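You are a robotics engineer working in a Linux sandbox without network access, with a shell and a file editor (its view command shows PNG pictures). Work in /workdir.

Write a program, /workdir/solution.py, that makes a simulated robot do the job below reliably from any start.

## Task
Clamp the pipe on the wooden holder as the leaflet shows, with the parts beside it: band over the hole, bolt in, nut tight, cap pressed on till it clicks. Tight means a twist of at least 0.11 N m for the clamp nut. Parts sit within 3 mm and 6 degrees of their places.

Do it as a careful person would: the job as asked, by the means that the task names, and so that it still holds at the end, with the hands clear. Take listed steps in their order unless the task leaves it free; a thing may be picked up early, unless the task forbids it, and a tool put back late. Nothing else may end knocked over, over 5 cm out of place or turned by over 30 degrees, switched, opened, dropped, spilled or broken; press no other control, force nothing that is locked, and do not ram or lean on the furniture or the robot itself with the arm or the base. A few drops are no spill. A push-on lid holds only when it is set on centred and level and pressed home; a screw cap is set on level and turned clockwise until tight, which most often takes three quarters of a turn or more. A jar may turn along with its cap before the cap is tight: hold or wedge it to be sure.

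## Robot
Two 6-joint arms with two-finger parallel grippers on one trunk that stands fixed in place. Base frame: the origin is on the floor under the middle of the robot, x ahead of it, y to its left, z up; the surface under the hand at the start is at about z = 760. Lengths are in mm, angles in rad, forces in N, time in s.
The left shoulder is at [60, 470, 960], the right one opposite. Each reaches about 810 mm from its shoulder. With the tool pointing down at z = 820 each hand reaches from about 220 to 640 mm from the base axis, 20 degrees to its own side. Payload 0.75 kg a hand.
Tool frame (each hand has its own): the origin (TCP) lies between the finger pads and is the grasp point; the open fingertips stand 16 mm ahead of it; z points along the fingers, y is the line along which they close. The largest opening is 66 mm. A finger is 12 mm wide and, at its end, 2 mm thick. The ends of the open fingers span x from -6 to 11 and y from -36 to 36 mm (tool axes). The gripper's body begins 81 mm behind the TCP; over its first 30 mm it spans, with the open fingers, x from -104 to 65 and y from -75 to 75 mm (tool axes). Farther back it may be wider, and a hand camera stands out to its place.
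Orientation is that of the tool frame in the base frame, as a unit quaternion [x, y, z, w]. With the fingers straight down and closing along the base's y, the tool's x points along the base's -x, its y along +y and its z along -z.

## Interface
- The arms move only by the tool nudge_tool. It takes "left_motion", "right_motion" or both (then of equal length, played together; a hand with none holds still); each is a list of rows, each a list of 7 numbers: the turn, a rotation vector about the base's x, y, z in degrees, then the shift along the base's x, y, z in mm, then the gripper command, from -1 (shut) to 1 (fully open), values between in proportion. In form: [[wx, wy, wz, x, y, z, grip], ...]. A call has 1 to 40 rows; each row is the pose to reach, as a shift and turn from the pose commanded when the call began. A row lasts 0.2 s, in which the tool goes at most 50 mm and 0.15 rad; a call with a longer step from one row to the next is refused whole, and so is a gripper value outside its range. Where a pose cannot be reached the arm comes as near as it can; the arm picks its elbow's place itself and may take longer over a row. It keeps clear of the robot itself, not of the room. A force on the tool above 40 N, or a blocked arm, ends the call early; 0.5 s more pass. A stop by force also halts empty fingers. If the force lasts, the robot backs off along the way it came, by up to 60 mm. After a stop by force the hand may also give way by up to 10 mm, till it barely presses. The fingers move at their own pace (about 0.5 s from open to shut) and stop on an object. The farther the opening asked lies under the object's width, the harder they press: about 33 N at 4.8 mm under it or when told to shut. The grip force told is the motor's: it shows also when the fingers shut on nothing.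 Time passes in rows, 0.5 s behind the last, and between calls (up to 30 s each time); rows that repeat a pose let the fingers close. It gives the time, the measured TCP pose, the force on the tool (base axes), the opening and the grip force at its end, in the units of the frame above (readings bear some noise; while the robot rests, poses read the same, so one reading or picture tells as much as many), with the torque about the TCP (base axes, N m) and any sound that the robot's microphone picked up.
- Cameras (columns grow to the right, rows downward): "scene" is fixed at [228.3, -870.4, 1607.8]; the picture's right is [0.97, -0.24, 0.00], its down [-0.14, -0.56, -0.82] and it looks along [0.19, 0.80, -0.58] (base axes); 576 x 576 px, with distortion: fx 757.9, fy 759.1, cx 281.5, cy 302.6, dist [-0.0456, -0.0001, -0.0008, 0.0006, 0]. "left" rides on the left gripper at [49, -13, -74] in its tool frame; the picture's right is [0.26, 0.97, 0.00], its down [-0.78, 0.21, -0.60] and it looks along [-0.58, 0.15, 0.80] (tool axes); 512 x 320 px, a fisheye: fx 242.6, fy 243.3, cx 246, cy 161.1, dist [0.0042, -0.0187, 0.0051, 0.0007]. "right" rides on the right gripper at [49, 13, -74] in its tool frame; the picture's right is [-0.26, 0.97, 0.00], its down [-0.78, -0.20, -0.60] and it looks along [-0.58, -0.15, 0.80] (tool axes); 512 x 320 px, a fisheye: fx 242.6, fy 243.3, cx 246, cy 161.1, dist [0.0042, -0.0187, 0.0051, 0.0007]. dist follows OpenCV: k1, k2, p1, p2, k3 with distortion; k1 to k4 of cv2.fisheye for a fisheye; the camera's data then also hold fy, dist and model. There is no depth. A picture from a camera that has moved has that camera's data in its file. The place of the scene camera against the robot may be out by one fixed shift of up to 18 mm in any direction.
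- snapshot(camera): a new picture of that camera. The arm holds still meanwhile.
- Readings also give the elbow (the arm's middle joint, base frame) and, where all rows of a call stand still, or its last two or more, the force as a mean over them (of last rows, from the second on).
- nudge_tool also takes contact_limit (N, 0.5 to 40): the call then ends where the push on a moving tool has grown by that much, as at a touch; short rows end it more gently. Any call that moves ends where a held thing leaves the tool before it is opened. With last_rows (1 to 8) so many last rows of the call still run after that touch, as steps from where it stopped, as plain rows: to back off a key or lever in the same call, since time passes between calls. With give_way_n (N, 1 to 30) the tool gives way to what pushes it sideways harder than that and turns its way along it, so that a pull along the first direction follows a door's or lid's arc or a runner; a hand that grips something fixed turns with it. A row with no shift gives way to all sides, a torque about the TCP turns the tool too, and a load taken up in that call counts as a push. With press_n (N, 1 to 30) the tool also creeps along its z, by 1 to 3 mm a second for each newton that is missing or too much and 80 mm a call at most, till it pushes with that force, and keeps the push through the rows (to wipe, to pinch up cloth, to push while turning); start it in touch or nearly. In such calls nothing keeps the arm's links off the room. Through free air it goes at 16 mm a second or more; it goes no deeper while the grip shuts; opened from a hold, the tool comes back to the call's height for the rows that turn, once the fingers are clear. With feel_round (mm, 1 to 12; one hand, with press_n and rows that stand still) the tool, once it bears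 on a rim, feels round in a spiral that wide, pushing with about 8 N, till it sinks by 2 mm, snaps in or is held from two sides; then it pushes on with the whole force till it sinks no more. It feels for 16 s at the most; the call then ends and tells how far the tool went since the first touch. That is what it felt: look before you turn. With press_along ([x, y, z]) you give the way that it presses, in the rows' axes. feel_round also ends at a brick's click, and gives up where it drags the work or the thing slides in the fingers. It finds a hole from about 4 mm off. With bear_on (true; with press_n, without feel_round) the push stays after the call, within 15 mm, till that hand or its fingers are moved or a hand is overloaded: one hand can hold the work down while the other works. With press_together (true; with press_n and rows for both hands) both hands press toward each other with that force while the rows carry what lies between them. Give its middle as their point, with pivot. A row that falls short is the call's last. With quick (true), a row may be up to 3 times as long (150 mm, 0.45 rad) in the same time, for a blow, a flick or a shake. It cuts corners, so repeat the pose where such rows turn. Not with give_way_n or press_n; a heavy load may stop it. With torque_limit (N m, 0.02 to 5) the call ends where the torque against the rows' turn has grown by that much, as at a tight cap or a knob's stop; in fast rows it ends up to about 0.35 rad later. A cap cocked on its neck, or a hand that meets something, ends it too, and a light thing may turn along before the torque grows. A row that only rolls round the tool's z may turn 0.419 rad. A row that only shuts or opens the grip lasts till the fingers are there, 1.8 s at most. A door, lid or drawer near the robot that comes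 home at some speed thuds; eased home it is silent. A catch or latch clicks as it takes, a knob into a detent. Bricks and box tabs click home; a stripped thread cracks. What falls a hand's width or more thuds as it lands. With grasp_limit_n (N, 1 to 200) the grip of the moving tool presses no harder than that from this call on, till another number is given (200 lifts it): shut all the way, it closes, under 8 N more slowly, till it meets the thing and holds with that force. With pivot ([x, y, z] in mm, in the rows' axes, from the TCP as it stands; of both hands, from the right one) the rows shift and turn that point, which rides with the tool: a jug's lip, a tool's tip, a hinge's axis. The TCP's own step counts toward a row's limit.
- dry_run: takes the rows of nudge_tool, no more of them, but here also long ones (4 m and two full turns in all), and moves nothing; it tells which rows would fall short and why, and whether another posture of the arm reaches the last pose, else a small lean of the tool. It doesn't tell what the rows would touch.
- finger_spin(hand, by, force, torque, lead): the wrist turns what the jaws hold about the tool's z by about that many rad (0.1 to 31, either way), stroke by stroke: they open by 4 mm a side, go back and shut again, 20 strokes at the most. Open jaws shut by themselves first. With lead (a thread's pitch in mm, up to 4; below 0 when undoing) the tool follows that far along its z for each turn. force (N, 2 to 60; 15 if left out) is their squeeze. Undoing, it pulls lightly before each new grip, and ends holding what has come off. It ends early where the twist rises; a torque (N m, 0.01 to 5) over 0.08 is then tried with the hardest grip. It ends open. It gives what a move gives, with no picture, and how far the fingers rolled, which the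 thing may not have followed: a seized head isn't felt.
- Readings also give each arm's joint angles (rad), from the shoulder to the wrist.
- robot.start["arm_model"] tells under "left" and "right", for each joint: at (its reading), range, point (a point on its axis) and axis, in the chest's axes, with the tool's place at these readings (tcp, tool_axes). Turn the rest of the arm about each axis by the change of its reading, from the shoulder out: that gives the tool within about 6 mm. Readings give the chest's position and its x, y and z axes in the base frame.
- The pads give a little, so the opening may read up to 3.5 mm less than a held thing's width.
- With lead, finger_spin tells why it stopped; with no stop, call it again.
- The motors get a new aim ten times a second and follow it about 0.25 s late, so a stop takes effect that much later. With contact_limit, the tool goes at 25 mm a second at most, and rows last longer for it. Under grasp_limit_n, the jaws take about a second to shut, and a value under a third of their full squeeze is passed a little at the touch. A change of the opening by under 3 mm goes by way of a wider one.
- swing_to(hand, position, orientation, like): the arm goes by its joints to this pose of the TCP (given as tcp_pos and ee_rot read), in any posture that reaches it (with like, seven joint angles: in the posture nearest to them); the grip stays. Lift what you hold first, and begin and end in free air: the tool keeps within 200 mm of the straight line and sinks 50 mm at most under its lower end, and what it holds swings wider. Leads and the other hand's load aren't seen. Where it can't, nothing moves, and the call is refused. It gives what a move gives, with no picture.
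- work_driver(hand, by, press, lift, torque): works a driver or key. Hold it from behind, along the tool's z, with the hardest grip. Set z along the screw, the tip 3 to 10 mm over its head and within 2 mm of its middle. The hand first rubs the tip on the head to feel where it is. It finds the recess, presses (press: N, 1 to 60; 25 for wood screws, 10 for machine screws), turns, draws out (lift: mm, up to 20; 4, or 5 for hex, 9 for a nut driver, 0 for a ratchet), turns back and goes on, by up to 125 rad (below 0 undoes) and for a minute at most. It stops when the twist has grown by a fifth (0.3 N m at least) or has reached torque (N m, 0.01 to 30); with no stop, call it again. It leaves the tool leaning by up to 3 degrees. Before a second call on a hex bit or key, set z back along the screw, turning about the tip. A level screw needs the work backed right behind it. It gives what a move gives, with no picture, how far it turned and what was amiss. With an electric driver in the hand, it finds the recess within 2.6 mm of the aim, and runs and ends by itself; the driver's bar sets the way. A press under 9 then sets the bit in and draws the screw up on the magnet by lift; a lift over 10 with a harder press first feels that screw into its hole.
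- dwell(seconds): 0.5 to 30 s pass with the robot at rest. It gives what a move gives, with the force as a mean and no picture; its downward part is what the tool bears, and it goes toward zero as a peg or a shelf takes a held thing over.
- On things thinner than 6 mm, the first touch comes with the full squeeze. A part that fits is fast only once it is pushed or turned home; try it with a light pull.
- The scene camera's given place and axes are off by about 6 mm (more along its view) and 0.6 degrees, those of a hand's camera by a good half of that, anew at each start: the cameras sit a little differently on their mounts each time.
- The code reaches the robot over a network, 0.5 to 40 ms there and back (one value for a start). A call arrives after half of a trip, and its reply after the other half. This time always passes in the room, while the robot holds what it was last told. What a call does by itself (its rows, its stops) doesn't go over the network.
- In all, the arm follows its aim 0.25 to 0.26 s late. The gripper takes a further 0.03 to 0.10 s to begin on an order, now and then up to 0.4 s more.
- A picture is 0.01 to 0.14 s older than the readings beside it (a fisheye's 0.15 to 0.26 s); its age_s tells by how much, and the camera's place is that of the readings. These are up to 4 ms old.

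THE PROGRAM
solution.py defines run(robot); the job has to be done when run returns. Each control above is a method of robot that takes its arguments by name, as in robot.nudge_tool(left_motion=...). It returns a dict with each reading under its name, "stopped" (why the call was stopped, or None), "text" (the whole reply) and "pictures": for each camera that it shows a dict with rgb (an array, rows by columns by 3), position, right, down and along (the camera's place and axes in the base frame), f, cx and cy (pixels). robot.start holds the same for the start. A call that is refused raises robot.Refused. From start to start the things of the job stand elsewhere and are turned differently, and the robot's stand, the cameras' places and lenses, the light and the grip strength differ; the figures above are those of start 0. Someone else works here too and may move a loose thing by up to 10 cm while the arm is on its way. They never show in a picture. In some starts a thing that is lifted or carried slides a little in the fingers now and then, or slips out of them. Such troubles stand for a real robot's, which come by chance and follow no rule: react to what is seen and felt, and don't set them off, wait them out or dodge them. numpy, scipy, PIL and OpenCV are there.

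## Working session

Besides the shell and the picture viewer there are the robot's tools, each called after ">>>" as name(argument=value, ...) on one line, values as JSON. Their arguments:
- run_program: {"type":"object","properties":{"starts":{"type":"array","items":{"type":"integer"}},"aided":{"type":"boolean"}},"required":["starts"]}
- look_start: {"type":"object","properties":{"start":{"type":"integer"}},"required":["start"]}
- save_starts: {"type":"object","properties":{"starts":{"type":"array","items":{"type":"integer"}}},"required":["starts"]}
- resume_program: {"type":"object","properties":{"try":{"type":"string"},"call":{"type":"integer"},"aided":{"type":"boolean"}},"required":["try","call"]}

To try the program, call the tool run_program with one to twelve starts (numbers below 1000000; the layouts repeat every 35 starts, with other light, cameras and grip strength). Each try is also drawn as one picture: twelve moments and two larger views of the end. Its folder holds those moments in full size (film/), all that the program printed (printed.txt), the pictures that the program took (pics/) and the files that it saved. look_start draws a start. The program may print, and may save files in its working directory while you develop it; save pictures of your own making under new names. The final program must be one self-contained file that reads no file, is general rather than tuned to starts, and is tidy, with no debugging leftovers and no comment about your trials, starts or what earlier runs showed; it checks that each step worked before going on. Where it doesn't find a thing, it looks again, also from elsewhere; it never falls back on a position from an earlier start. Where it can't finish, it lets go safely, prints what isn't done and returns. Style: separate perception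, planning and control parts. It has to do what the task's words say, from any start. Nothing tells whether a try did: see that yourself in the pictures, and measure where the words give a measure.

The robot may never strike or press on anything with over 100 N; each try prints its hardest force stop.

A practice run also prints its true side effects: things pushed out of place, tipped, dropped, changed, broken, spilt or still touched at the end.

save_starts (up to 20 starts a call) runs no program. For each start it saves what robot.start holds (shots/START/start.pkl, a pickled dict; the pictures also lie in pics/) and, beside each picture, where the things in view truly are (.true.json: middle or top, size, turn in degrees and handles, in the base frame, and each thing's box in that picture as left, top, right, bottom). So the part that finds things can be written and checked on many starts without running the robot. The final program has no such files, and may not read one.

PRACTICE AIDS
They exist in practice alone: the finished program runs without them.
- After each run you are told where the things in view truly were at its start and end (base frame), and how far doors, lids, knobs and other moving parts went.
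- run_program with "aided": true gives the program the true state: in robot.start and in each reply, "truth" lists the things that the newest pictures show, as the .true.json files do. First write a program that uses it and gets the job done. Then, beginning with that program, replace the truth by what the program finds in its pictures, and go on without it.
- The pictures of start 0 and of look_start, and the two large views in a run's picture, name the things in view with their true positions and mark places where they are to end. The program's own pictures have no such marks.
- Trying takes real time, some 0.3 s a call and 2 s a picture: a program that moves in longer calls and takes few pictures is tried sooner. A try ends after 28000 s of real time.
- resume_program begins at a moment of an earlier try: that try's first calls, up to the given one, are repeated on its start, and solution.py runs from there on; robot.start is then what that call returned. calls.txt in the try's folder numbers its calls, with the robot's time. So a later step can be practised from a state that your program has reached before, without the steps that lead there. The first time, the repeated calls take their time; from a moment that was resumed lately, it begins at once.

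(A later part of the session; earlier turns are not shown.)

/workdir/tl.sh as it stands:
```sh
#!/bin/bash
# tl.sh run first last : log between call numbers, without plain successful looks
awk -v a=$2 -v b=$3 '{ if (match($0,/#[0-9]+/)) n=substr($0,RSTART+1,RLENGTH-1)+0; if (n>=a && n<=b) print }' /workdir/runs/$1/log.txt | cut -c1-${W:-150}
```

>>> run_program(starts=[0,3,5,18,27,33], aided=true)

```text
start 0: the program ran to its end; ended at 745 s after 381 calls; force stops 0; side effects: none; picture: runs/020_start0/film.png
truly, at the start (base frame, mm): steel band clamp middle [640.0, -91.0, 773.0], turned -96.0 degrees; short carriage bolt middle [359.0, 30.0, 775.0], turned -17.0 degrees; clamp nut middle [435.0, 17.0, 764.0], turned 83.0 degrees; white end cap middle [399.0, -59.0, 773.0], turned -124.0 degrees; tall socket middle [406.0, 157.0, 792.0], turned -107.0 degrees
truly, at the end (base frame, mm): steel band clamp middle [500.0, 111.0, 810.0], turned -90.0 degrees; short carriage bolt middle [482.0, 111.0, 813.0], turned -7.0 degrees; clamp nut middle [482.0, 111.0, 821.0], turned 56.0 degrees; white end cap middle [516.0, 36.0, 810.0], turned 0.0 degrees; spare repair clamp sprung half middle [426.0, -581.0, 990.0], turned to 16.4 degrees (shut 0.0, open 60.0); spare repair clamp middle [420.0, -582.0, 965.0], turned -80.0 degrees; tall socket middle [406.0, 157.0, 792.0], turned -107.0 degrees; steel parts dish middle [620.0, -590.0, 981.0], turned -90.0 degrees
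truly, parts that move: spare repair clamp sprung half turns from 0 (shut) to 60 (open) degrees: 16.4 at the start, 16.4 to 16.4 on the way, 16.4 at the end; red supply valve lever turns from 0 (shut) to 90 (open) degrees: 0 at the start, 0 to 0 on the way, 0 at the end; blue bleed cock turns from 0 (shut) to 90 (open) degrees: 0 at the start, 0 to 0 on the way, 0 at the end; hose connector release collar slides from 0 (shut) to 4 (open) mm: -0 at the start, -0 to -0 on the way, -0 at the end

start 3: the program ran to its end; ended at 749 s after 398 calls; force stops 0; side effects: none; picture: runs/020_start3/film.png
truly, at the start (base frame, mm): steel band clamp middle [550.0, -48.0, 773.0], turned -96.0 degrees; short carriage bolt middle [443.0, -62.0, 775.0], turned 81.0 degrees; clamp nut middle [437.0, 184.0, 764.0], turned -159.0 degrees; white end cap middle [498.0, -138.0, 773.0], turned 119.0 degrees; tall socket middle [373.0, 174.0, 792.0], turned -74.0 degrees; clamp leaflet middle [707.0, 116.0, 854.0], turned -80.0 degrees; spare repair clamp sprung half middle [426.0, -581.0, 990.0], turned to 16.4 degrees (shut 0.0, open 60.0); spare repair clamp middle [420.0, -582.0, 965.0], turned -80.0 degrees
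truly, at the end (base frame, mm): steel band clamp middle [500.0, 110.0, 810.0], turned -90.0 degrees; short carriage bolt middle [482.0, 110.0, 813.0], turned 84.0 degrees; clamp nut middle [482.0, 110.0, 821.0], turned 174.0 degrees; white end cap middle [516.0, 36.0, 810.0], turned 180.0 degrees; tall socket middle [373.0, 174.0, 792.0], turned -74.0 degrees; carriage bolt middle [389.0, -697.0, 968.0], turned 120.0 degrees; steel parts dish middle [620.0, -590.0, 981.0], turned -90.0 degrees
truly, parts that move: spare repair clamp sprung half turns from 0 (shut) to 60 (open) degrees: 16.4 at the start, 16.4 to 16.4 on the way, 16.4 at the end; hose connector release collar slides from 0 (shut) to 4 (open) mm: -0 at the start, -0 to -0 on the way, -0 at the end

start 5: the program ran to its end; ended at 1005 s after 593 calls; force stops 0; side effects: none; picture: runs/020_start5/film.png
truly, at the start (base frame, mm): steel band clamp middle [486.0, -145.0, 773.0], turned -110.0 degrees; short carriage bolt middle [389.0, -84.0, 775.0], turned 154.0 degrees; clamp nut middle [299.0, -135.0, 764.0], turned -53.0 degrees; white end cap middle [417.0, -271.0, 773.0], turned 161.0 degrees; tall socket middle [385.0, -18.0, 792.0], turned -80.0 degrees; clamp leaflet middle [633.0, -19.0, 854.0], turned -91.0 degrees
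truly, at the end (base frame, mm): steel band clamp middle [450.0, 11.0, 810.0], turned -90.0 degrees; short carriage bolt middle [432.0, 11.0, 813.0], turned 174.0 degrees; clamp nut middle [432.0, 11.0, 821.0], turned -87.0 degrees; white end cap middle [466.0, -64.0, 810.0], turned 180.0 degrees; spare repair clamp sprung half middle [376.0, -681.0, 990.0], turned to 16.4 degrees (shut 0.0, open 60.0); spare repair clamp middle [370.0, -682.0, 965.0], turned -80.0 degrees; tall socket middle [385.0, -18.0, 792.0], turned -80.0 degrees
truly, parts that move: spare repair clamp sprung half turns from 0 (shut) to 60 (open) degrees: 16.4 at the start, 16.4 to 16.4 on the way, 16.4 at the end

start 18: the program ran to its end; ended at 1767 s after 650 calls; force stops 0; side effects: none; picture: runs/020_start18/film.png
truly, at the start (base frame, mm): steel band clamp middle [499.0, -80.0, 773.0], turned -83.0 degrees; short carriage bolt middle [349.0, -6.0, 775.0], turned 117.0 degrees; clamp nut middle [306.0, 113.0, 764.0], turned -154.0 degrees; white end cap middle [324.0, -121.0, 773.0], turned -113.0 degrees; tall socket middle [378.0, 126.0, 792.0], turned -72.0 degrees; clamp leaflet middle [629.0, 31.0, 854.0], turned -90.0 degrees
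truly, at the end (base frame, mm): steel band clamp middle [450.0, 98.0, 808.0], turned -90.0 degrees; short carriage bolt middle [418.0, 97.0, 813.0], turned 104.0 degrees; clamp nut middle [306.0, 113.0, 764.0], turned -154.0 degrees; white end cap middle [324.0, -121.0, 773.0], turned -113.0 degrees; tall socket middle [378.0, 126.0, 792.0], turned -72.0 degrees; spare repair clamp middle [370.0, -582.0, 965.0], turned -80.0 degrees; clamp leaflet middle [629.0, 31.0, 854.0], turned -90.0 degrees; carriage bolt middle [339.0, -697.0, 968.0], turned 120.0 degrees; steel parts dish middle [570.0, -590.0, 981.0], turned -90.0 degrees; small 7/16 inch socket middle [450.0, -730.0, 974.0], turned -90.0 degrees
truly, parts that move: spare repair clamp sprung half turns from 0 (shut) to 60 (open) degrees: 16.4 at the start, 16.4 to 16.4 on the way, 16.4 at the end; hose connector release collar slides from 0 (shut) to 4 (open) mm: -0 at the start, -0 to -0 on the way, -0 at the end; red supply valve lever turns from 0 (shut) to 90 (open) degrees: 0 at the start, 0 to 0 on the way, 0 at the end; blue bleed cock turns from 0 (shut) to 90 (open) degrees: 0 at the start, 0 to 0 on the way, 0 at the end

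start 27: the program ran to its end; ended at 1889 s after 650 calls; force stops 0; side effects: none; picture: runs/020_start27/film.png
truly, at the start (base frame, mm): steel band clamp middle [575.0, -21.0, 773.0], turned -101.0 degrees; short carriage bolt middle [357.0, 118.0, 775.0], turned -167.0 degrees; clamp nut middle [345.0, 36.0, 764.0], turned -63.0 degrees; white end cap middle [406.0, 39.0, 773.0], turned -9.0 degrees; tall socket middle [423.0, 98.0, 792.0], turned -80.0 degrees; clamp leaflet middle [683.0, 221.0, 854.0], turned -107.0 degrees
truly, at the end (base frame, mm): steel band clamp middle [500.0, 165.0, 810.0], turned -90.0 degrees; short carriage bolt middle [480.0, 165.0, 813.0], turned -180.0 degrees; clamp nut middle [345.0, 36.0, 764.0], turned -63.0 degrees; white end cap middle [406.0, 39.0, 773.0], turned -9.0 degrees; tall socket middle [423.0, 98.0, 792.0], turned -80.0 degrees; spare repair clamp sprung half middle [426.0, -531.0, 990.0], turned to 16.4 degrees (shut 0.0, open 60.0); spare repair clamp middle [420.0, -532.0, 965.0], turned -80.0 degrees; clamp leaflet middle [683.0, 221.0, 854.0], turned -107.0 degrees; steel parts dish middle [620.0, -540.0, 981.0], turned -90.0 degrees; small 7/16 inch socket middle [500.0, -680.0, 974.0], turned -90.0 degrees
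truly, parts that move: spare repair clamp sprung half turns from 0 (shut) to 60 (open) degrees: 16.4 at the start, 16.4 to 16.4 on the way, 16.4 at the end; hose connector release collar slides from 0 (shut) to 4 (open) mm: -0 at the start, -0 to -0 on the way, -0 at the end; blue bleed cock turns from 0 (shut) to 90 (open) degrees: 0 at the start, 0 to 0 on the way, 0 at the end

start 33: the program ran to its end; ended at 646 s after 337 calls; force stops 0; side effects: none; picture: runs/020_start33/film.png
truly, at the start (base frame, mm): steel band clamp middle [564.0, -147.0, 773.0], turned -58.0 degrees; short carriage bolt middle [337.0, -142.0, 775.0], turned -116.0 degrees; clamp nut middle [311.0, 28.0, 764.0], turned -8.0 degrees; white end cap middle [400.0, -256.0, 773.0], turned 68.0 degrees; tall socket middle [344.0, -62.0, 792.0], turned -68.0 degrees; clamp leaflet middle [604.0, 87.0, 854.0], turned -83.0 degrees
truly, at the end (base frame, mm): steel band clamp middle [450.0, -41.0, 810.0], turned -90.0 degrees; short carriage bolt middle [432.0, -41.0, 813.0], turned -96.0 degrees; clamp nut middle [432.0, -41.0, 821.0], turned -6.0 degrees; white end cap middle [466.0, -114.0, 810.0], turned -180.0 degrees; tall socket middle [344.0, -62.0, 792.0], turned -68.0 degrees; spare repair clamp sprung half middle [376.0, -731.0, 990.0], turned to 16.4 degrees (shut 0.0, open 60.0); spare repair clamp middle [370.0, -732.0, 965.0], turned -80.0 degrees
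truly, parts that move: spare repair clamp sprung half turns from 0 (shut) to 60 (open) degrees: 16.4 at the start, 16.4 to 16.4 on the way, 16.4 at the end; blue bleed cock turns from 0 (shut) to 90 (open) degrees: 0 at the start, 0 to 0 on the way, 0 at the end; red supply valve lever turns from 0 (shut) to 90 (open) degrees: 0 at the start, 0 to 0 on the way, 0 at the end; hose connector release collar slides from 0 (shut) to 4 (open) mm: -0 at the start, -0 to -0 on the way, -0 at the end; gauge needle turns from 0 (shut) to 270 (open) degrees: -0 at the start, -0 to -0 on the way, -0 at the end
```

```bash
cd /workdir; for s in 0 3 5 18 27 33; do echo "== $s"; grep -E "Setback|END|Not done|clamped|CAPPED|MOVED|Trace|^FIT_" runs/020_start$s/log.txt | cut -c1-200; done
```

```text
== 0
FIT_BAND  #33 t140
FIT_BOLT  #108 t302
FIT_NUT  #182 t520
FIT_CAP  #339 t1147
The pipe is clamped.
END calls 381 wall 1255 cpu 74 mem 191 {'nudge_tool': (256, 998), 'snapshot': (125, 178)}
== 3
FIT_BAND  #33 t142
FIT_BOLT  #99 t292
FIT_NUT  #211 t596
FIT_CAP  #353 t1141
The pipe is clamped.
END calls 398 wall 1257 cpu 74 mem 191 {'nudge_tool': (271, 996), 'snapshot': (127, 182)}
== 5
FIT_BAND  #51 t179
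FIT_BOLT  #90 t268
FIT_NUT  #162 t464
FIT_CAP  #496 t1382
Setback: the cap did not click.
FIT_CAP  #552 t1502
The pipe is clamped.
END calls 593 wall 1594 cpu 92 mem 207 {'nudge_tool': (434, 1292), 'snapshot': (159, 208)}
== 18
FIT_BAND  #78 t284
FIT_BOLT  #119 t396
  MOVED bolt [349.0, -6.0, 775.0] -> [347.0, 75.0, 775.0] 120.0 0 at #122
Setback: the bolt slipped out of the fingers.
FIT_BOLT  #232 t832
Setback: the bolt was not found.
FIT_BOLT  #590 t2022
CAPPED
END calls 650 wall 2205 cpu 188 mem 253 {'nudge_tool': (388, 1654), 'snapshot': (262, 360)}
== 27
FIT_BAND  #54 t201
FIT_BOLT  #122 t370
Setback: the bolt is not home.
FIT_BOLT  #196 t631
Setback: the bolt was not found.
FIT_BOLT  #590 t2030
CAPPED
END calls 650 wall 2224 cpu 176 mem 257 {'nudge_tool': (392, 1702), 'snapshot': (258, 347)}
== 33
FIT_BAND  #29 t112
FIT_BOLT  #78 t222
FIT_NUT  #152 t428
FIT_CAP  #297 t1043
The pipe is clamped.
END calls 337 wall 1161 cpu 69 mem 194 {'nudge_tool': (220, 929), 'snapshot': (117, 160)}
```

View /workdir/runs/020_start0/film.png

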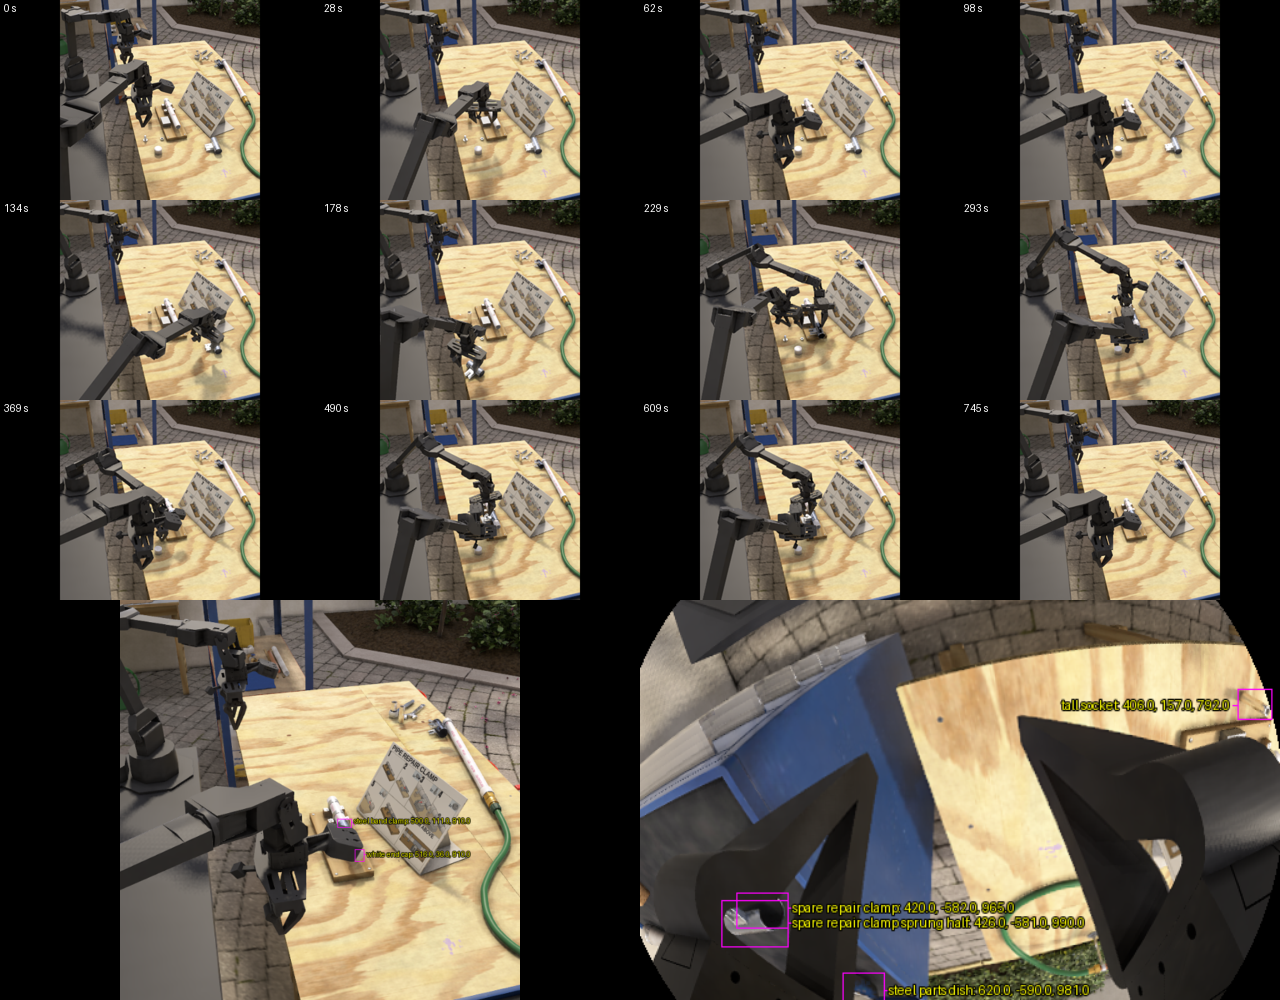

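```bash
cd /workdir && ./tl.sh 020_start27 150 215; echo ======; ./tl.sh 020_start18 150 250
```

```text
  #151 r holder ok 0.41 n306 d2.8/0 
  #150 l band ok 0.39 n149 d0.4/2 (0.1 0.8 49.4) r-7.1 y0 E(1.5 -0.5 -0.6) T t5 y0
  #151 r band ok 0.40 n244 d0.3/1 (0.0 1.0 49.4) r-5.6 y0 E(1.4 -0.3 -0.2) T t5 y0
  #150 l bolt ok 0.47 n32 d0.2/0 (-41.0 28.0 44.2) t0 y0 E(0.3 -0.3 1.2) T t2 y179 slip(0 0 0 1 -2 0)
  #151 r bolt ok 0.40 n43 d0.5/0 (-40.8 28.0 43.8) t0 y0 E(0.6 -0.3 0.8) T t2 y179 slip(1 0 -0 1 -2 0)
  #152 line l (2.4 1.4 0.1)(0.1 -0.3 0.0) F(-9 8 1) tip(-36.1 -11.4 67.5)
  #153 l band ok 0.41 n123 d0.2/0 (0.1 -31.1 49.4) r-7.9 y0 E(1.5 -0.4 -0.9) T t5 y0
  #154 r band ok 0.34 n233 d0.2/2 (0.0 -30.9 49.4) r-6.3 y0 E(1.4 -0.2 -0.4) T t5 y0
  #153 l bolt ok 0.34 n24 d0.1/2 (-38.3 -12.0 43.2) t1 y-0 E(1.4 -0.3 1.1) T t2 y178 slip(1 0 -0 1 -0 0)
  #154 r bolt ok 0.33 n44 d0.5/0 (-38.2 -12.0 42.7) t2 y-0 E(1.6 -0.3 0.6) T t2 y178 slip(1 0 -1 1 -0 0)
  #155 step l (1.8 0.0 0.2)(0.2 0.9 0.2) F(2 -0 -0) tip(-37.5 -18.9 67.9)
  #156 l band ok 0.39 n119 d0.4/3 (0.1 -38.2 49.3) r-8.1 y0 E(1.5 -0.6 -0.9) T t5 y0
  #157 r band ok 0.35 n233 d0.2/2 (-0.0 -38.1 49.4) r-5.9 y0 E(1.4 -0.4 -0.3) T t5 y0
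  #156 l bolt ok 0.39 n25 d0.1/0 (-39.6 -19.1 43.2) t1 y0 E(2.1 -0.5 0.2) T t1 y178 slip(1 0 -1 1 0 0)
  #157 r bolt ok 0.35 n45 d0.1/0 (-39.6 -19.1 43.1) t1 y0 E(2.1 -0.4 0.1) T t1 y178 slip(1 0 -1 1 0 0)
HOOK_BAND  #157 t487
  #158 line l (-0.1 0.0 -0.1)(0.0 -0.0 -0.0) F(10 -7 -3) tip(-64.6 -10.8 68.7)
  #159 line l (-0.0 -1.2 -0.0)(0.1 -0.0 -0.2) F(-9 7 1) tip(-59.5 -40.4 54.4)
  #160 l band ok 0.51 n40 d0.5/0 (0.0 -38.8 49.4) r-4.6 y-0 E(1.4 -1.1 0.1) T t5 y0
  #161 r band ok 0.38 n235 d0.1/0 (0.0 -38.8 49.4) r-5.0 y-0 E(1.4 -1.1 -0.0) T t5 y0
  #160 l bolt ok 0.50 n35 d0.3/0 (-62.1 -41.1 29.8) t1 y-0 E(1.4 -0.4 0.8) T t1 y178 slip(0 -0 -1 1 1 0)
  #161 r bolt ok 0.30 n49 d0.4/0 (-61.8 -41.2 29.6) t0 y-0 E(1.6 -0.5 0.6) T t1 y178 slip(0 -0 -1 1 1 0)
  #162 settle l True n1 q2 1.17 (0.5 -1.0 0.4)(0.5 -0.1 -0.1) F(3 -2 -1)
  #163 step l (-1.2 -0.8 1.0)(0.6 -2.3 0.0) F(-2 2 -0) tip(-49.7 -39.1 55.4)
  #164 l band ok 0.42 n29 d0.3/0 (0.1 -38.8 49.4) r-4.6 y-0 E(1.4 -1.1 0.1) T t5 y0
  #165 r band ok 0.36 n203 d0.1/0 (0.0 -38.8 49.4) r-4.7 y-0 E(1.4 -1.1 0.1) T t5 y0
  #164 l bolt ok 0.48 n35 d0.2/0 (-50.3 -39.6 30.3) t2 y-0 E(1.5 -1.1 0.3) T t3 y178 slip(0 -0 -1 1 1 0)
  #165 r bolt ok 0.38 n49 d0.4/0 (-50.2 -39.6 30.0) t2 y-0 E(1.6 -1.1 -0.0) T t3 y178 slip(0 -0 -1 1 1 0)
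  #166 step l (-0.3 -1.8 0.1)(0.1 -2.5 -0.1) F(7 -6 -4) tip(-47.8 -40.0 65.8)
  #167 l band ok 0.41 n34 d0.7/2 (0.1 -40.4 49.3) r6.5 y0 E(1.5 -0.7 0.2) T t5 y0
  #168 r band ok 0.35 n198 d0.1/1 (0.1 -40.3 49.4) r5.6 y0 E(1.4 -0.6 -0.1) T t5 y0
  #167 l bolt ok 0.45 n34 d0.2/1 (-48.4 -40.4 40.6) t3 y-0 E(1.2 -0.8 -0.4) T t4 y178 slip(0 -0 -1 1 1 0)
  #168 r bolt ok 0.36 n45 d0.1/0 (-48.4 -40.3 40.5) t3 y-0 E(1.2 -0.8 -0.5) T t4 y178 slip(0 -0 -1 1 1 0)
WRIGGLE  #168 t521
  #169 step l (-1.7 0.2 0.7)(-1.5 -2.6 -0.3) F(1 -2 -1) tip(-41.3 -39.4 66.5)
  #170 l band ok 0.33 n56 d0.3/1 (0.1 -40.4 49.4) r3.2 y-0 E(1.4 -0.7 -1.7) T t8 y0
  #171 r band ok 0.33 n203 d0.0/0 (0.1 -40.4 49.4) r2.8 y0 E(1.4 -0.7 -1.8) T t8 y0
  #170 l bolt ok 0.40 n30 d0.1/1 (-42.1 -40.8 41.1) t4 y-0 E(0.3 -0.7 0.0) T t4 y178 slip(0 -0 -1 1 0 0)
  #171 r bolt NO 0.20 n44 d0.0/0 (-42.1 -40.8 41.1) t4 y-0 E(0.3 -0.7 0.0) T t4 y178 slip(0 -0 -1 1 0 0)
CARRY_BAND  #171 t530
  #172 line l (-1.3 -2.0 -0.6)(-0.3 -0.0 -0.2) F(9 -8 -3) tip(-41.2 -3.0 66.2)
  #173 l band ok 0.25 n52 d0.2/0 (0.1 -3.4 49.3) r7.6 y-0 E(1.5 0.3 0.5) T t6 y0
  #174 r band ok 0.40 n216 d0.1/1 (0.1 -3.4 49.4) r6.6 y-0 E(1.5 0.3 0.2) T t6 y0
  #173 l bolt ok 0.28 n30 d0.2/1 (-43.3 -3.5 40.9) t0 y-0 E(1.1 -0.8 -0.1) T t1 y178 slip(0 -0 -1 1 1 0)
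  #174 r bolt ok 0.33 n45 d0.3/0 (-43.2 -3.5 40.6) t1 y-0 E(1.2 -0.7 -0.4) T t1 y178 slip(0 -0 -1 1 1 0)
  #176 settle l True n2 q2 1.24 (0.1 -0.2 0.3)(0.3 0.4 0.0) F(6 -4 -0)
  #177 l band ok 0.28 n56 d0.2/1 (0.0 -0.2 49.3) r7.0 y-0 E(1.5 0.5 0.3) T t4 y0
  #178 r band ok 0.37 n219 d0.1/1 (-0.0 -0.3 49.3) r7.9 y-0 E(1.4 0.4 0.5) T t4 y0
  #177 l bolt ok 0.33 n31 d0.2/1 (-42.5 -0.1 40.2) t1 y0 E(1.9 -0.3 0.2) T t1 y178 slip(0 -0 -1 0 1 0)
  #178 r bolt NO 0.20 n49 d0.0/0 (-42.5 -0.1 40.2) t1 y0 E(1.9 -0.3 0.2) T t1 y178 slip(0 -0 -1 0 1 0)
SEAT_BOLT  #178 t557
WRIGGLE  #178 t557
  #179 step l (-1.0 -0.3 1.1)(-0.7 -2.1 0.2) F(3 -1 -1) tip(-31.8 -0.4 65.9)
  #180 l band ok 0.22 n90 d0.1/0 (0.0 -0.1 49.3) r7.3 y0 E(0.4 0.6 0.3) T t5 y0
  #181 r band ok 0.35 n217 d0.1/0 (0.0 -0.2 49.3) r7.4 y0 E(0.5 0.5 0.4) T t5 y0
  #180 l bolt NO 0.17 n20 d0.0/0 (-32.6 -0.7 40.0) t2 y0 E(2.1 0.2 -0.0) T t1 y178 slip(0 -0 -1 0 1 0)
  #181 r bolt NO 0.16 n43 d0.0/0 (-32.6 -0.7 40.0) t2 y0 E(2.1 0.2 -0.0) T t1 y178 slip(0 -0 -1 0 1 0)
  #180 l bolt ok 0.39 n25 d5.8/26 (-34.7 3.8 43.0) t27 y-0 E(-3.9 9.8 1.3) T t1 y178 slip(-1 4 2 -20 -15 0)
  #182 step l (-11.2 12.0 10.3)(-4.9 -8.0 1.4) F(-5 5 0) tip(-35.1 4.5 65.3)
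LEAVE  #182 t579
  #186 l band ok 0.37 n128 d0.3/0 (0.0 5.6 49.3) r-2.1 y-0 E(1.4 0.3 -1.3) T t0 y0
  #187 r band ok 0.38 n234 d0.2/1 (0.0 5.4 49.3) r-1.0 y-0 E(1.3 0.2 -1.0) T t0 y0
  #186 l bolt ok 0.42 n46 d0.2/1 (-36.2 5.4 37.4) t1 y-0 E(0.9 -0.0 -0.6) T t0 y-180
Setback: the bolt is not home.
FREE_HANDS  #187 t589
TAKE_STOCK bolt #189 t611
  #192 l band ok 0.42 n169 d0.6/0 (0.1 4.8 49.4) r-0.4 y0 E(1.4 -0.5 -0.7) T t0 y0
  #192 l bolt ok 0.24 n49 d0.4/0 (-36.8 4.6 38.0) t0 y0 E(0.5 -0.7 0.0) T t0 y-180
  #194 l band ok 0.44 n172 d0.6/1 (0.1 5.3 49.4) r0.5 y-0 E(1.4 0.1 -0.5) T t0 y0
  #194 l bolt ok 0.35 n49 d0.3/0 (-37.0 5.2 38.3) t0 y-0 E(0.4 -0.1 0.3) T t0 y-180
  #196 l band ok 0.34 n204 d0.4/0 (0.1 4.5 49.4) r-2.5 y0 E(1.4 -0.8 -1.4) T t0 y0
  #196 l bolt ok 0.23 n45 d0.5/1 (-35.4 4.7 36.7) t2 y0 E(1.5 -0.5 -1.3) T t0 y-180
  #196 review {'band': np.True_, 'bolt': np.False_}
FIT_BOLT  #196 t631
SEARCH  #196 t631
  #210 find bolt 0.53 ('(-124 -143 11)', 'T', '(-37 5 53)') n7
INSPECT bolt #210 t682
  #212 l bolt NO 0.24 n37 d0.0/0 (-123.9 -143.0 11.1) t102 y58 E(-78.9 -135.8 -44.9) T t0 y-180
SEARCH  #212 t691
======
  #152 l bolt ok 0.49 n67 d0.5/4 (-119.2 -34.6 0.1) t0 y35 E(1.1 0.2 0.1) T t0 y120
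  #153 settle l True n1 q2 1.45 (-0.6 -0.1 2.0)(0.5 0.6 -1.1) F(-2 4 -0)
  #154 step l (0.2 0.0 0.5)(0.6 0.6 -0.6) F(-1 2 3) tip(-116.9 -33.1 26.1)
  #155 settle l True n1 q2 1.45 (-0.1 -0.3 0.1)(0.4 0.5 -0.6) F(5 -5 -0)
  #156 set_gap l 7.7 f 32.1
  #158 l bolt ok 0.53 n33 d0.8/1 (-119.1 -33.7 34.9) t1 y35 E(1.0 -0.1 -0.1) T t1 y119 slip(-0 1 -0 0 -1 0)
  #160 l band ok 0.51 n184 d0.2/1 (0.0 -0.6 49.3) r-8.3 y0 E(1.5 0.1 -1.0) T t5 y0
  #160 l bolt ok 0.46 n34 d0.4/1 (-43.1 27.2 81.5) t1 y-1 E(1.1 0.1 0.5) T t1 y83 slip(0 0 -1 -0 -1 0)
SHOVE_BAND  #161 t555
  #162 line l (-0.6 -0.1 1.4)(-0.1 0.1 -0.5) F(2 -2 3) tip(-39.4 27.0 71.4)
  #164 r holder ok 0.41 n282 d3.5/0 
  #163 l band ok 0.42 n158 d0.3/3 (0.1 -0.5 49.3) r-7.7 y0 E(1.5 0.1 -0.8) T t5 y0
  #164 r band ok 0.34 n228 d0.4/2 (-0.0 -0.3 49.3) r-5.7 y0 E(1.4 0.4 -0.2) T t5 y0
  #163 l bolt ok 0.46 n34 d0.2/0 (-41.9 27.1 46.0) t0 y-1 E(1.5 -0.2 0.0) T t2 y83 slip(0 0 -1 -0 -1 0)
  #164 r bolt ok 0.37 n43 d0.8/0 (-42.2 27.1 46.7) t0 y-1 E(1.2 -0.2 0.7) T t2 y83 slip(-0 0 -0 -0 -1 0)
  #165 settle l True n1 q2 1.36 (-0.1 0.5 -0.3)(-0.0 -0.4 -0.3) F(7 -5 -1)
  #166 line l (0.4 0.6 -0.3)(0.1 -0.1 -0.1) F(-8 9 2) tip(-38.1 -12.6 67.1)
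  #167 l band ok 0.37 n124 d0.6/2 (-0.1 -31.8 49.3) r-7.1 y-0 E(1.4 -0.1 -0.7) T t5 y0
  #168 r band ok 0.35 n221 d0.2/2 (-0.1 -31.6 49.3) r-5.4 y-0 E(1.3 0.1 -0.2) T t5 y0
  #167 l bolt ok 0.39 n27 d0.1/1 (-40.0 -12.5 42.7) t1 y-0 E(1.4 0.3 0.7) T t1 y84 slip(-0 0 -0 -1 -1 0)
  #168 r bolt ok 0.30 n48 d0.1/0 (-40.1 -12.5 42.8) t1 y-0 E(1.4 0.3 0.8) T t1 y84 slip(-0 0 -0 -1 -1 0)
  #169 step l (0.5 2.3 -0.2)(-1.5 0.7 -0.3) F(-3 2 -2) tip(-38.3 -17.1 67.2)
  #170 l band ok 0.46 n118 d0.4/3 (0.1 -36.4 49.4) r-8.3 y0 E(1.6 -0.7 -0.9) T t5 y0
  #171 r band ok 0.32 n214 d0.4/2 (0.0 -36.1 49.4) r-5.9 y0 E(1.4 -0.4 -0.3) T t5 y0
  #170 l bolt ok 0.38 n28 d0.1/1 (-40.9 -17.1 42.7) t2 y-0 E(1.7 -0.1 0.7) T t1 y83 slip(-0 0 0 -0 -0 0)
  #171 r bolt ok 0.33 n47 d0.2/0 (-41.1 -17.0 42.8) t2 y-0 E(1.5 -0.0 0.8) T t1 y83 slip(-0 0 0 -0 -0 0)
  #172 step l (-0.0 2.1 0.3)(-1.3 1.2 -0.2) F(-3 3 -2) tip(-38.9 -17.4 67.5)
  #173 l band ok 0.45 n115 d0.3/2 (0.1 -37.0 49.4) r-7.4 y0 E(1.5 -0.3 -0.7) T t5 y0
  #174 r band ok 0.36 n213 d0.3/2 (-0.0 -36.7 49.4) r-5.2 y0 E(1.4 -0.0 -0.1) T t5 y0
  #173 l bolt ok 0.41 n29 d0.1/1 (-41.6 -17.7 43.4) t2 y-0 E(1.1 0.3 1.4) T t1 y83 slip(-0 0 0 0 0 0)
  #174 r bolt ok 0.33 n48 d0.1/0 (-41.6 -17.7 43.3) t2 y-0 E(1.1 0.3 1.3) T t1 y83 slip(-0 0 0 0 -0 0)
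  #175 step l (0.2 1.6 0.6)(-1.1 1.7 -0.1) F(-2 3 -1) tip(-38.7 -17.8 67.7)
  #176 l band ok 0.45 n111 d0.5/3 (0.1 -37.1 49.4) r-5.8 y0 E(1.5 -0.5 -0.3) T t4 y0
  #177 r band ok 0.34 n213 d0.2/1 (0.0 -37.0 49.4) r-4.7 y0 E(1.4 -0.3 0.1) T t4 y0
  #176 l bolt ok 0.42 n29 d0.1/1 (-41.6 -18.0 43.7) t2 y-0 E(1.2 -0.2 0.7) T t1 y83 slip(-0 0 0 0 0 0)
  #177 r bolt ok 0.36 n46 d0.1/0 (-41.6 -18.0 43.6) t2 y-0 E(1.2 -0.1 0.6) T t1 y83 slip(-0 0 0 0 0 0)
HOOK_BAND  #177 t607
  #178 line l (-0.4 -1.1 0.7)(-0.1 -0.1 -0.4) F(9 -8 -3) tip(-64.4 -11.1 68.8)
  #179 line l (0.4 0.6 -1.0)(0.1 0.2 -0.3) F(-9 9 0) tip(-58.5 -39.0 53.0)
  #180 l band ok 0.42 n37 d0.1/2 (-0.0 -37.9 49.3) r-7.2 y-0 E(1.4 -0.2 -0.7) T t5 y0
  #181 r band ok 0.35 n205 d0.1/2 (-0.1 -38.0 49.3) r-5.4 y-0 E(1.3 -0.3 -0.2) T t5 y0
  #180 l bolt ok 0.47 n35 d0.3/1 (-61.3 -39.1 29.4) t1 y-0 E(1.1 -0.6 1.4) T t1 y83 slip(-1 0 1 1 1 0)
  #181 r bolt ok 0.37 n48 d1.2/0 (-61.0 -39.3 28.3) t1 y-0 E(1.6 -0.8 0.3) T t1 y83 slip(-0 0 -0 1 1 0)
  #186 settle l True n5 q2 1.19 (0.3 -1.1 -1.3)(0.7 0.7 -0.3) F(2 -1 -0)
  #187 step l (-0.8 -0.8 -0.7)(0.9 -1.7 -0.4) F(3 -4 -0) tip(-49.0 -39.0 53.7)
  #188 l band ok 0.32 n20 d0.3/1 (0.1 -37.2 49.4) r-4.0 y-0 E(1.4 0.5 0.2) T t5 y0
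  #189 r band ok 0.34 n168 d0.8/0 (0.0 -37.9 49.3) r-4.4 y-0 E(1.4 -0.2 0.0) T t5 y0
  #188 l bolt ok 0.49 n35 d0.1/0 (-50.4 -39.0 28.9) t2 y-0 E(1.5 -0.6 -0.1) T t3 y83 slip(-1 0 0 1 1 0)
  #189 r bolt ok 0.44 n48 d0.4/0 (-50.4 -39.0 28.6) t2 y-0 E(1.6 -0.6 -0.5) T t3 y83 slip(-0 0 -0 1 1 0)
  #190 step l (-1.9 0.1 -2.5)(1.4 -1.4 -0.5) F(1 1 -5) tip(-49.2 -37.4 62.8)
  #191 l band ok 0.32 n37 d1.1/0 (0.1 -37.9 49.4) r2.6 y0 E(1.4 -0.2 0.1) T t2 y0
  #192 r band ok 0.36 n174 d0.2/0 (0.1 -38.1 49.3) r2.7 y-0 E(1.4 -0.4 0.0) T t2 y0
  #191 l bolt ok 0.49 n35 d0.1/0 (-50.2 -37.2 38.2) t2 y-0 E(0.6 -0.9 0.1) T t3 y83 slip(-1 0 -0 1 1 0)
  #192 r bolt ok 0.39 n45 d0.1/0 (-50.2 -37.2 38.3) t2 y-1 E(0.6 -0.9 0.2) T t3 y83 slip(-1 0 -0 1 1 0)
WRIGGLE  #192 t652
  #193 step l (-2.4 -0.8 2.1)(-1.4 -1.5 -0.2) F(3 -4 -3) tip(-41.9 -38.6 67.1)
  #194 l band ok 0.35 n50 d0.1/1 (0.0 -39.1 49.3) r8.6 y-0 E(0.5 -0.4 -0.3) T t9 y0
  #195 r band ok 0.32 n185 d0.0/0 (0.0 -39.1 49.3) r8.5 y-0 E(0.5 -0.4 -0.3) T t9 y0
  #194 l bolt ok 0.50 n29 d0.2/1 (-43.0 -39.3 42.5) t3 y-0 E(0.7 -0.0 0.5) T t3 y83 slip(-1 1 -0 0 0 0)
  #195 r bolt ok 0.32 n46 d0.1/0 (-43.0 -39.3 42.4) t3 y-0 E(0.7 -0.1 0.4) T t3 y83 slip(-1 1 -0 0 0 0)
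CARRY_BAND  #195 t662
  #196 line l (-1.0 -1.7 0.8)(-0.1 0.1 -0.5) F(9 -9 -3) tip(-41.7 -3.0 67.0)
  #197 l band ok 0.28 n53 d0.4/2 (-0.0 -2.6 49.3) r7.8 y-0 E(1.4 0.1 -0.5) T t7 y0
  #198 r band ok 0.29 n217 d0.2/1 (-0.1 -2.7 49.2) r8.5 y-0 E(1.4 0.0 -0.4) T t7 y0
  #197 l bolt ok 0.38 n29 d0.1/1 (-43.8 -2.7 42.4) t1 y-0 E(1.5 0.2 0.4) T t0 y83 slip(-0 1 -0 0 -0 0)
  #198 r bolt ok 0.28 n47 d0.2/0 (-43.7 -2.7 42.3) t1 y-0 E(1.6 0.1 0.3) T t0 y83 slip(-0 1 -0 0 -0 0)
  #202 settle l True n4 q2 1.30 (-0.6 -0.0 -1.3)(-0.4 -0.2 0.0) F(-1 0 -1)
  #203 l band ok 0.21 n54 d0.3/1 (0.0 0.0 49.3) r1.1 y-0 E(1.3 0.7 -0.4) T t1 y0
  #204 r band ok 0.32 n217 d0.2/0 (-0.0 0.1 49.2) r1.3 y0 E(1.3 0.8 -0.4) T t1 y0
  #203 l bolt ok 0.36 n30 d0.1/0 (-44.4 -0.1 37.9) t0 y-0 E(0.9 0.7 -0.1) T t0 y83 slip(-0 1 -0 0 -0 0)
  #204 r bolt ok 0.29 n42 d0.3/0 (-44.5 -0.1 38.3) t1 y-0 E(0.8 0.8 0.3) T t0 y83 slip(-0 1 0 -0 -0 0)
SEAT_BOLT  #204 t691
WRIGGLE  #204 t691
  #205 step l (-6.0 -1.7 -0.6)(-0.4 -2.5 -0.6) F(-1 0 2) tip(-36.0 -2.0 63.1)
  #206 l band ok 0.24 n71 d0.5/0 (0.0 -1.4 49.3) r4.9 y-0 E(0.4 0.3 0.7) T t1 y0
  #207 r band ok 0.32 n215 d0.1/0 (0.0 -1.5 49.3) r4.8 y-0 E(0.4 0.2 0.6) T t1 y0
  #206 l bolt NO 0.15 n22 d0.0/0 (-37.4 -1.9 38.5) t3 y-1 E(3.3 -0.1 0.5) T t7 y83 slip(-0 1 0 -0 -0 0)
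  #207 r bolt NO 0.18 n45 d0.0/0 (-37.4 -1.9 38.5) t3 y-1 E(3.3 -0.1 0.5) T t7 y83 slip(-0 1 0 -0 -0 0)
  #206 l bolt ok 0.34 n45 d2.0/14 (-38.7 -0.8 37.6) t17 y-1 E(-1.6 -0.1 -1.1) T t7 y83 slip(-2 2 -1 4 -14 0)
  #208 line l (-2.9 -1.9 0.8)(-0.2 -0.0 -0.7) F(11 -10 -2) tip(-29.0 -2.9 63.7)
  #209 step l (-6.4 -2.1 0.3)(0.4 -0.6 -0.9) F(-6 3 1) tip(-29.1 -3.1 63.2)
  #210 l band ok 0.29 n96 d0.5/1 (0.1 -3.9 49.3) r8.9 y0 E(0.6 -0.2 -0.2) T t9 y0
  #211 r band ok 0.33 n206 d0.1/1 (0.1 -3.8 49.4) r9.5 y0 E(0.6 -0.1 0.0) T t9 y0
  #210 l bolt ok 0.36 n46 d0.5/2 (-38.0 -3.8 39.4) t3 y-1 E(-2.4 -0.6 -0.6) T t23 y83 slip(-2 1 -0 6 -15 0)
  #211 r bolt NO 0.22 n61 d0.0/0 (-38.0 -3.8 39.4) t3 y-1 E(-2.4 -0.6 -0.6) T t23 y83 slip(-2 1 -0 6 -15 0)
  #212 line l (-3.5 -2.6 1.1)(-0.3 0.2 -1.0) F(9 -9 -2) tip(-28.2 -5.1 63.1)
  #213 step l (-4.9 -3.4 3.1)(0.3 -0.6 -1.3) F(-4 0 3) tip(-27.0 -5.9 65.1)
  #214 l band ok 0.29 n101 d0.3/0 (0.1 -6.6 49.3) r15.1 y0 E(0.9 0.1 -0.5) T t14 y0
  #215 r band ok 0.32 n213 d0.1/0 (0.1 -6.7 49.3) r14.7 y0 E(0.9 0.0 -0.7) T t14 y0
  #214 l bolt ok 0.25 n46 d0.4/1 (-37.4 -7.3 42.6) t2 y-1 E(-2.5 -0.8 0.6) T t24 y84 slip(-2 1 0 6 -16 0)
  #215 r bolt NO 0.13 n62 d0.0/0 (-37.4 -7.3 42.6) t2 y-1 E(-2.5 -0.8 0.6) T t24 y84 slip(-2 1 0 6 -16 0)
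  #217 line l (-3.8 -3.4 1.3)(-0.3 0.2 -1.0) F(12 -10 -2) tip(-27.4 -8.4 62.8)
  #218 step l (-5.5 -3.4 1.2)(0.5 -0.6 -1.1) F(6 -5 3) tip(-27.1 -8.4 62.7)
  #219 l band ok 0.32 n98 d0.2/1 (0.0 -8.6 49.3) r9.0 y0 E(0.5 0.1 -0.2) T t9 y0
  #220 r band ok 0.34 n205 d0.1/0 (0.0 -8.5 49.3) r9.4 y0 E(0.5 0.2 -0.1) T t9 y0
  #219 l bolt ok 0.37 n41 d1.1/1 (-38.0 -10.7 40.8) t2 y-1 E(-2.1 -2.3 2.8) T t24 y87 slip(-3 0 1 7 -17 0)
  #220 r bolt NO 0.23 n63 d0.0/0 (-38.0 -10.7 40.8) t2 y-1 E(-2.1 -2.3 2.8) T t24 y87 slip(-3 0 1 7 -17 0)
  #221 nudge_tool: stopped in row 16 (left hand): the held thing left the tool; the commanded pose is now the measured one
Setback: the bolt slipped out of the fingers.
FREE_HANDS  #221 t789
TAKE_STOCK bolt #225 t808
  #228 l band ok 0.44 n180 d0.3/1 (0.1 -12.6 49.4) r-8.9 y0 E(1.6 -0.9 -1.1) T t5 y0
  #228 l bolt NO 0.10 n39 d0.0/0 (-41.9 -12.6 31.4) t9 y0 E(5.1 0.1 -6.8) T t38 y104
  #230 l band ok 0.47 n200 d0.4/1 (0.1 -11.7 49.4) r-8.4 y-0 E(1.6 0.0 -0.9) T t5 y0
  #230 l bolt NO 0.18 n39 d0.0/0 (-41.1 -11.6 31.9) t8 y-0 E(6.0 1.0 -6.2) T t38 y104
  #232 l band ok 0.40 n180 d0.6/1 (0.1 -12.4 49.4) r-8.2 y0 E(1.5 -0.9 -0.9) T t5 y0
  #232 l bolt NO 0.11 n40 d0.0/0 (-43.1 -12.8 31.7) t8 y0 E(4.0 -0.1 -6.4) T t38 y104
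  #232 review {'band': np.True_, 'bolt': np.False_}
FIT_BOLT  #232 t832
SEARCH  #232 t832
  #242 find bolt 0.31 ('(-127 72 11)', 'T', '(-49 -13 53)') n5
  #246 find bolt 0.33 ('(-139 75 11)', 'T', '(-49 -13 53)') n7
```

```bash
cd /workdir && for r in runs/019_start* runs/020_start*; do echo -n "$r: "; grep -A6 -m1 "^HOOK_BAND" $r/log.txt | grep -m1 " bolt ok" | cut -c1-120; echo; done | grep -v '^$'; RAW=1 SC=6 COLS=4 ./py show.py runs/020_start18 147,149,152,158,163,164,180,181,188,189,203,204 "bolt:(0,0,10)"; ./tl.sh 020_start18 118 152
```

```text
runs/019_start12: 
runs/019_start14:   #128 l bolt ok 0.44 n32 d0.3/0 (-61.3 -40.3 29.5) t0 y-0 E(1.0 -0.6 -1.5) T t2 y-7 slip(1 -1 -1 2 -1 0)
runs/019_start18:   #198 l bolt ok 0.50 n28 d0.2/0 (-60.4 -39.7 32.0) t1 y0 E(0.7 -0.1 -0.0) T t2 y-172 slip(-0 1 1 -1 -2 0)
runs/019_start2: 
runs/019_start25:   #193 l bolt ok 0.45 n38 d0.3/1 (-62.2 -39.9 31.3) t2 y0 E(1.4 0.1 -0.7) T t3 y6 slip(1 -1 0 1 -0 0)
runs/019_start27: 
runs/019_start3:   #215 l bolt ok 0.51 n25 d0.2/1 (-60.0 -39.0 30.7) t1 y90 E(1.2 -0.0 -0.3) T t3 y177 slip(1 2 0 0 -2 -0)
runs/019_start4: 
runs/019_start5: 
runs/019_start6:   #137 r bolt ok 0.35 n34 d0.2/0 (-60.4 -39.0 30.4) t0 y0 E(1.8 -0.4 -0.6) T t2 y98 slip(1 0 -0 -2 -1 -0)
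runs/019_start7:   #179 l bolt ok 0.50 n43 d1.0/1 (-61.7 -39.3 30.0) t1 y-90 E(0.4 -0.4 1.0) T t2 y-80 slip(1 -1 0 2 -2 -0)
runs/019_start8: 
runs/020_start0:   #145 l bolt ok 0.49 n32 d0.3/0 (-62.0 -40.2 29.2) t1 y-0 E(0.4 -0.6 1.2) T t1 y-3 slip(1 -1 1 0 1 0)
runs/020_start18:   #180 l bolt ok 0.47 n35 d0.3/1 (-61.3 -39.1 29.4) t1 y-0 E(1.1 -0.6 1.4) T t1 y83 slip(-1 0 1 1 1 0)
runs/020_start27:   #160 l bolt ok 0.50 n35 d0.3/0 (-62.1 -41.1 29.8) t1 y-0 E(1.4 -0.4 0.8) T t1 y178 slip(0 -0 -1 1 1 0)
runs/020_start3:   #166 l bolt ok 0.49 n32 d0.4/1 (-60.9 -40.4 29.7) t1 y-0 E(-0.4 0.3 1.7) T t1 y83 slip(1 -1 1 0 1 0)
runs/020_start33:   #118 r bolt ok 0.48 n35 d0.3/1 (-62.6 -41.2 30.6) t0 y0 E(0.7 -0.6 -0.4) T t0 y-93 slip(0 -0 0 0 -1 -0)
runs/020_start5:   #134 r bolt ok 0.55 n43 d0.2/1 (-60.2 -40.1 29.9) t1 y0 E(1.0 -1.5 0.9) T t0 y179 slip(0 0 -1 1 -1 0)
  #118 r band ok 0.29 n194 d0.3/1 (-0.1 -0.7 49.3) r-5.5 y-0 E(1.3 0.1 -0.3) T t5 y0
  #119 l band ok 0.38 n219 d0.2/0 (-0.0 -0.5 49.3) r-5.5 y-0 E(1.3 0.3 -0.2) T t5 y0
FIT_BOLT  #119 t396
INSPECT bolt #119 t396
  MOVED bolt [349.0, -6.0, 775.0] -> [347.0, 75.0, 775.0] 120.0 0 at #122
  #123 r bolt NO 0.06 n69 d0.0/0 (-117.5 -115.7 0.2) t0 y8 E(2.8 -80.9 0.2) T t0 y120
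SEARCH  #123 t416
  #138 find bolt 0.63 ('(-119 -34 0)', 'T', '(-120 -35 15)') n6
INSPECT bolt #138 t478
  #140 l bolt ok 0.51 n69 d1.2/43 (-118.2 -35.1 0.0) t0 y37 E(2.1 -0.3 0.0) T t0 y120
  #142 l bolt ok 0.47 n69 d0.9/2 (-118.7 -34.6 0.1) t0 y35 E(1.6 0.1 0.1) T t0 y120
  #144 l bolt ok 0.44 n68 d0.8/6 (-118.9 -34.7 0.0) t0 y29 E(1.4 -0.0 0.0) T t0 y120
  #144 plan bolt ('left', 0, False)
PICK left bolt #144 t499
  #147 l bolt ok 0.44 n67 d0.8/6 (-119.1 -34.6 0.1) t0 y35 E(1.2 0.1 0.1) T t0 y120
  #149 l bolt ok 0.46 n67 d0.7/4 (-119.2 -34.6 0.1) t0 y31 E(1.1 0.1 0.1) T t0 y120
  #152 l bolt ok 0.49 n67 d0.5/4 (-119.2 -34.6 0.1) t0 y35 E(1.1 0.2 0.1) T t0 y120
```

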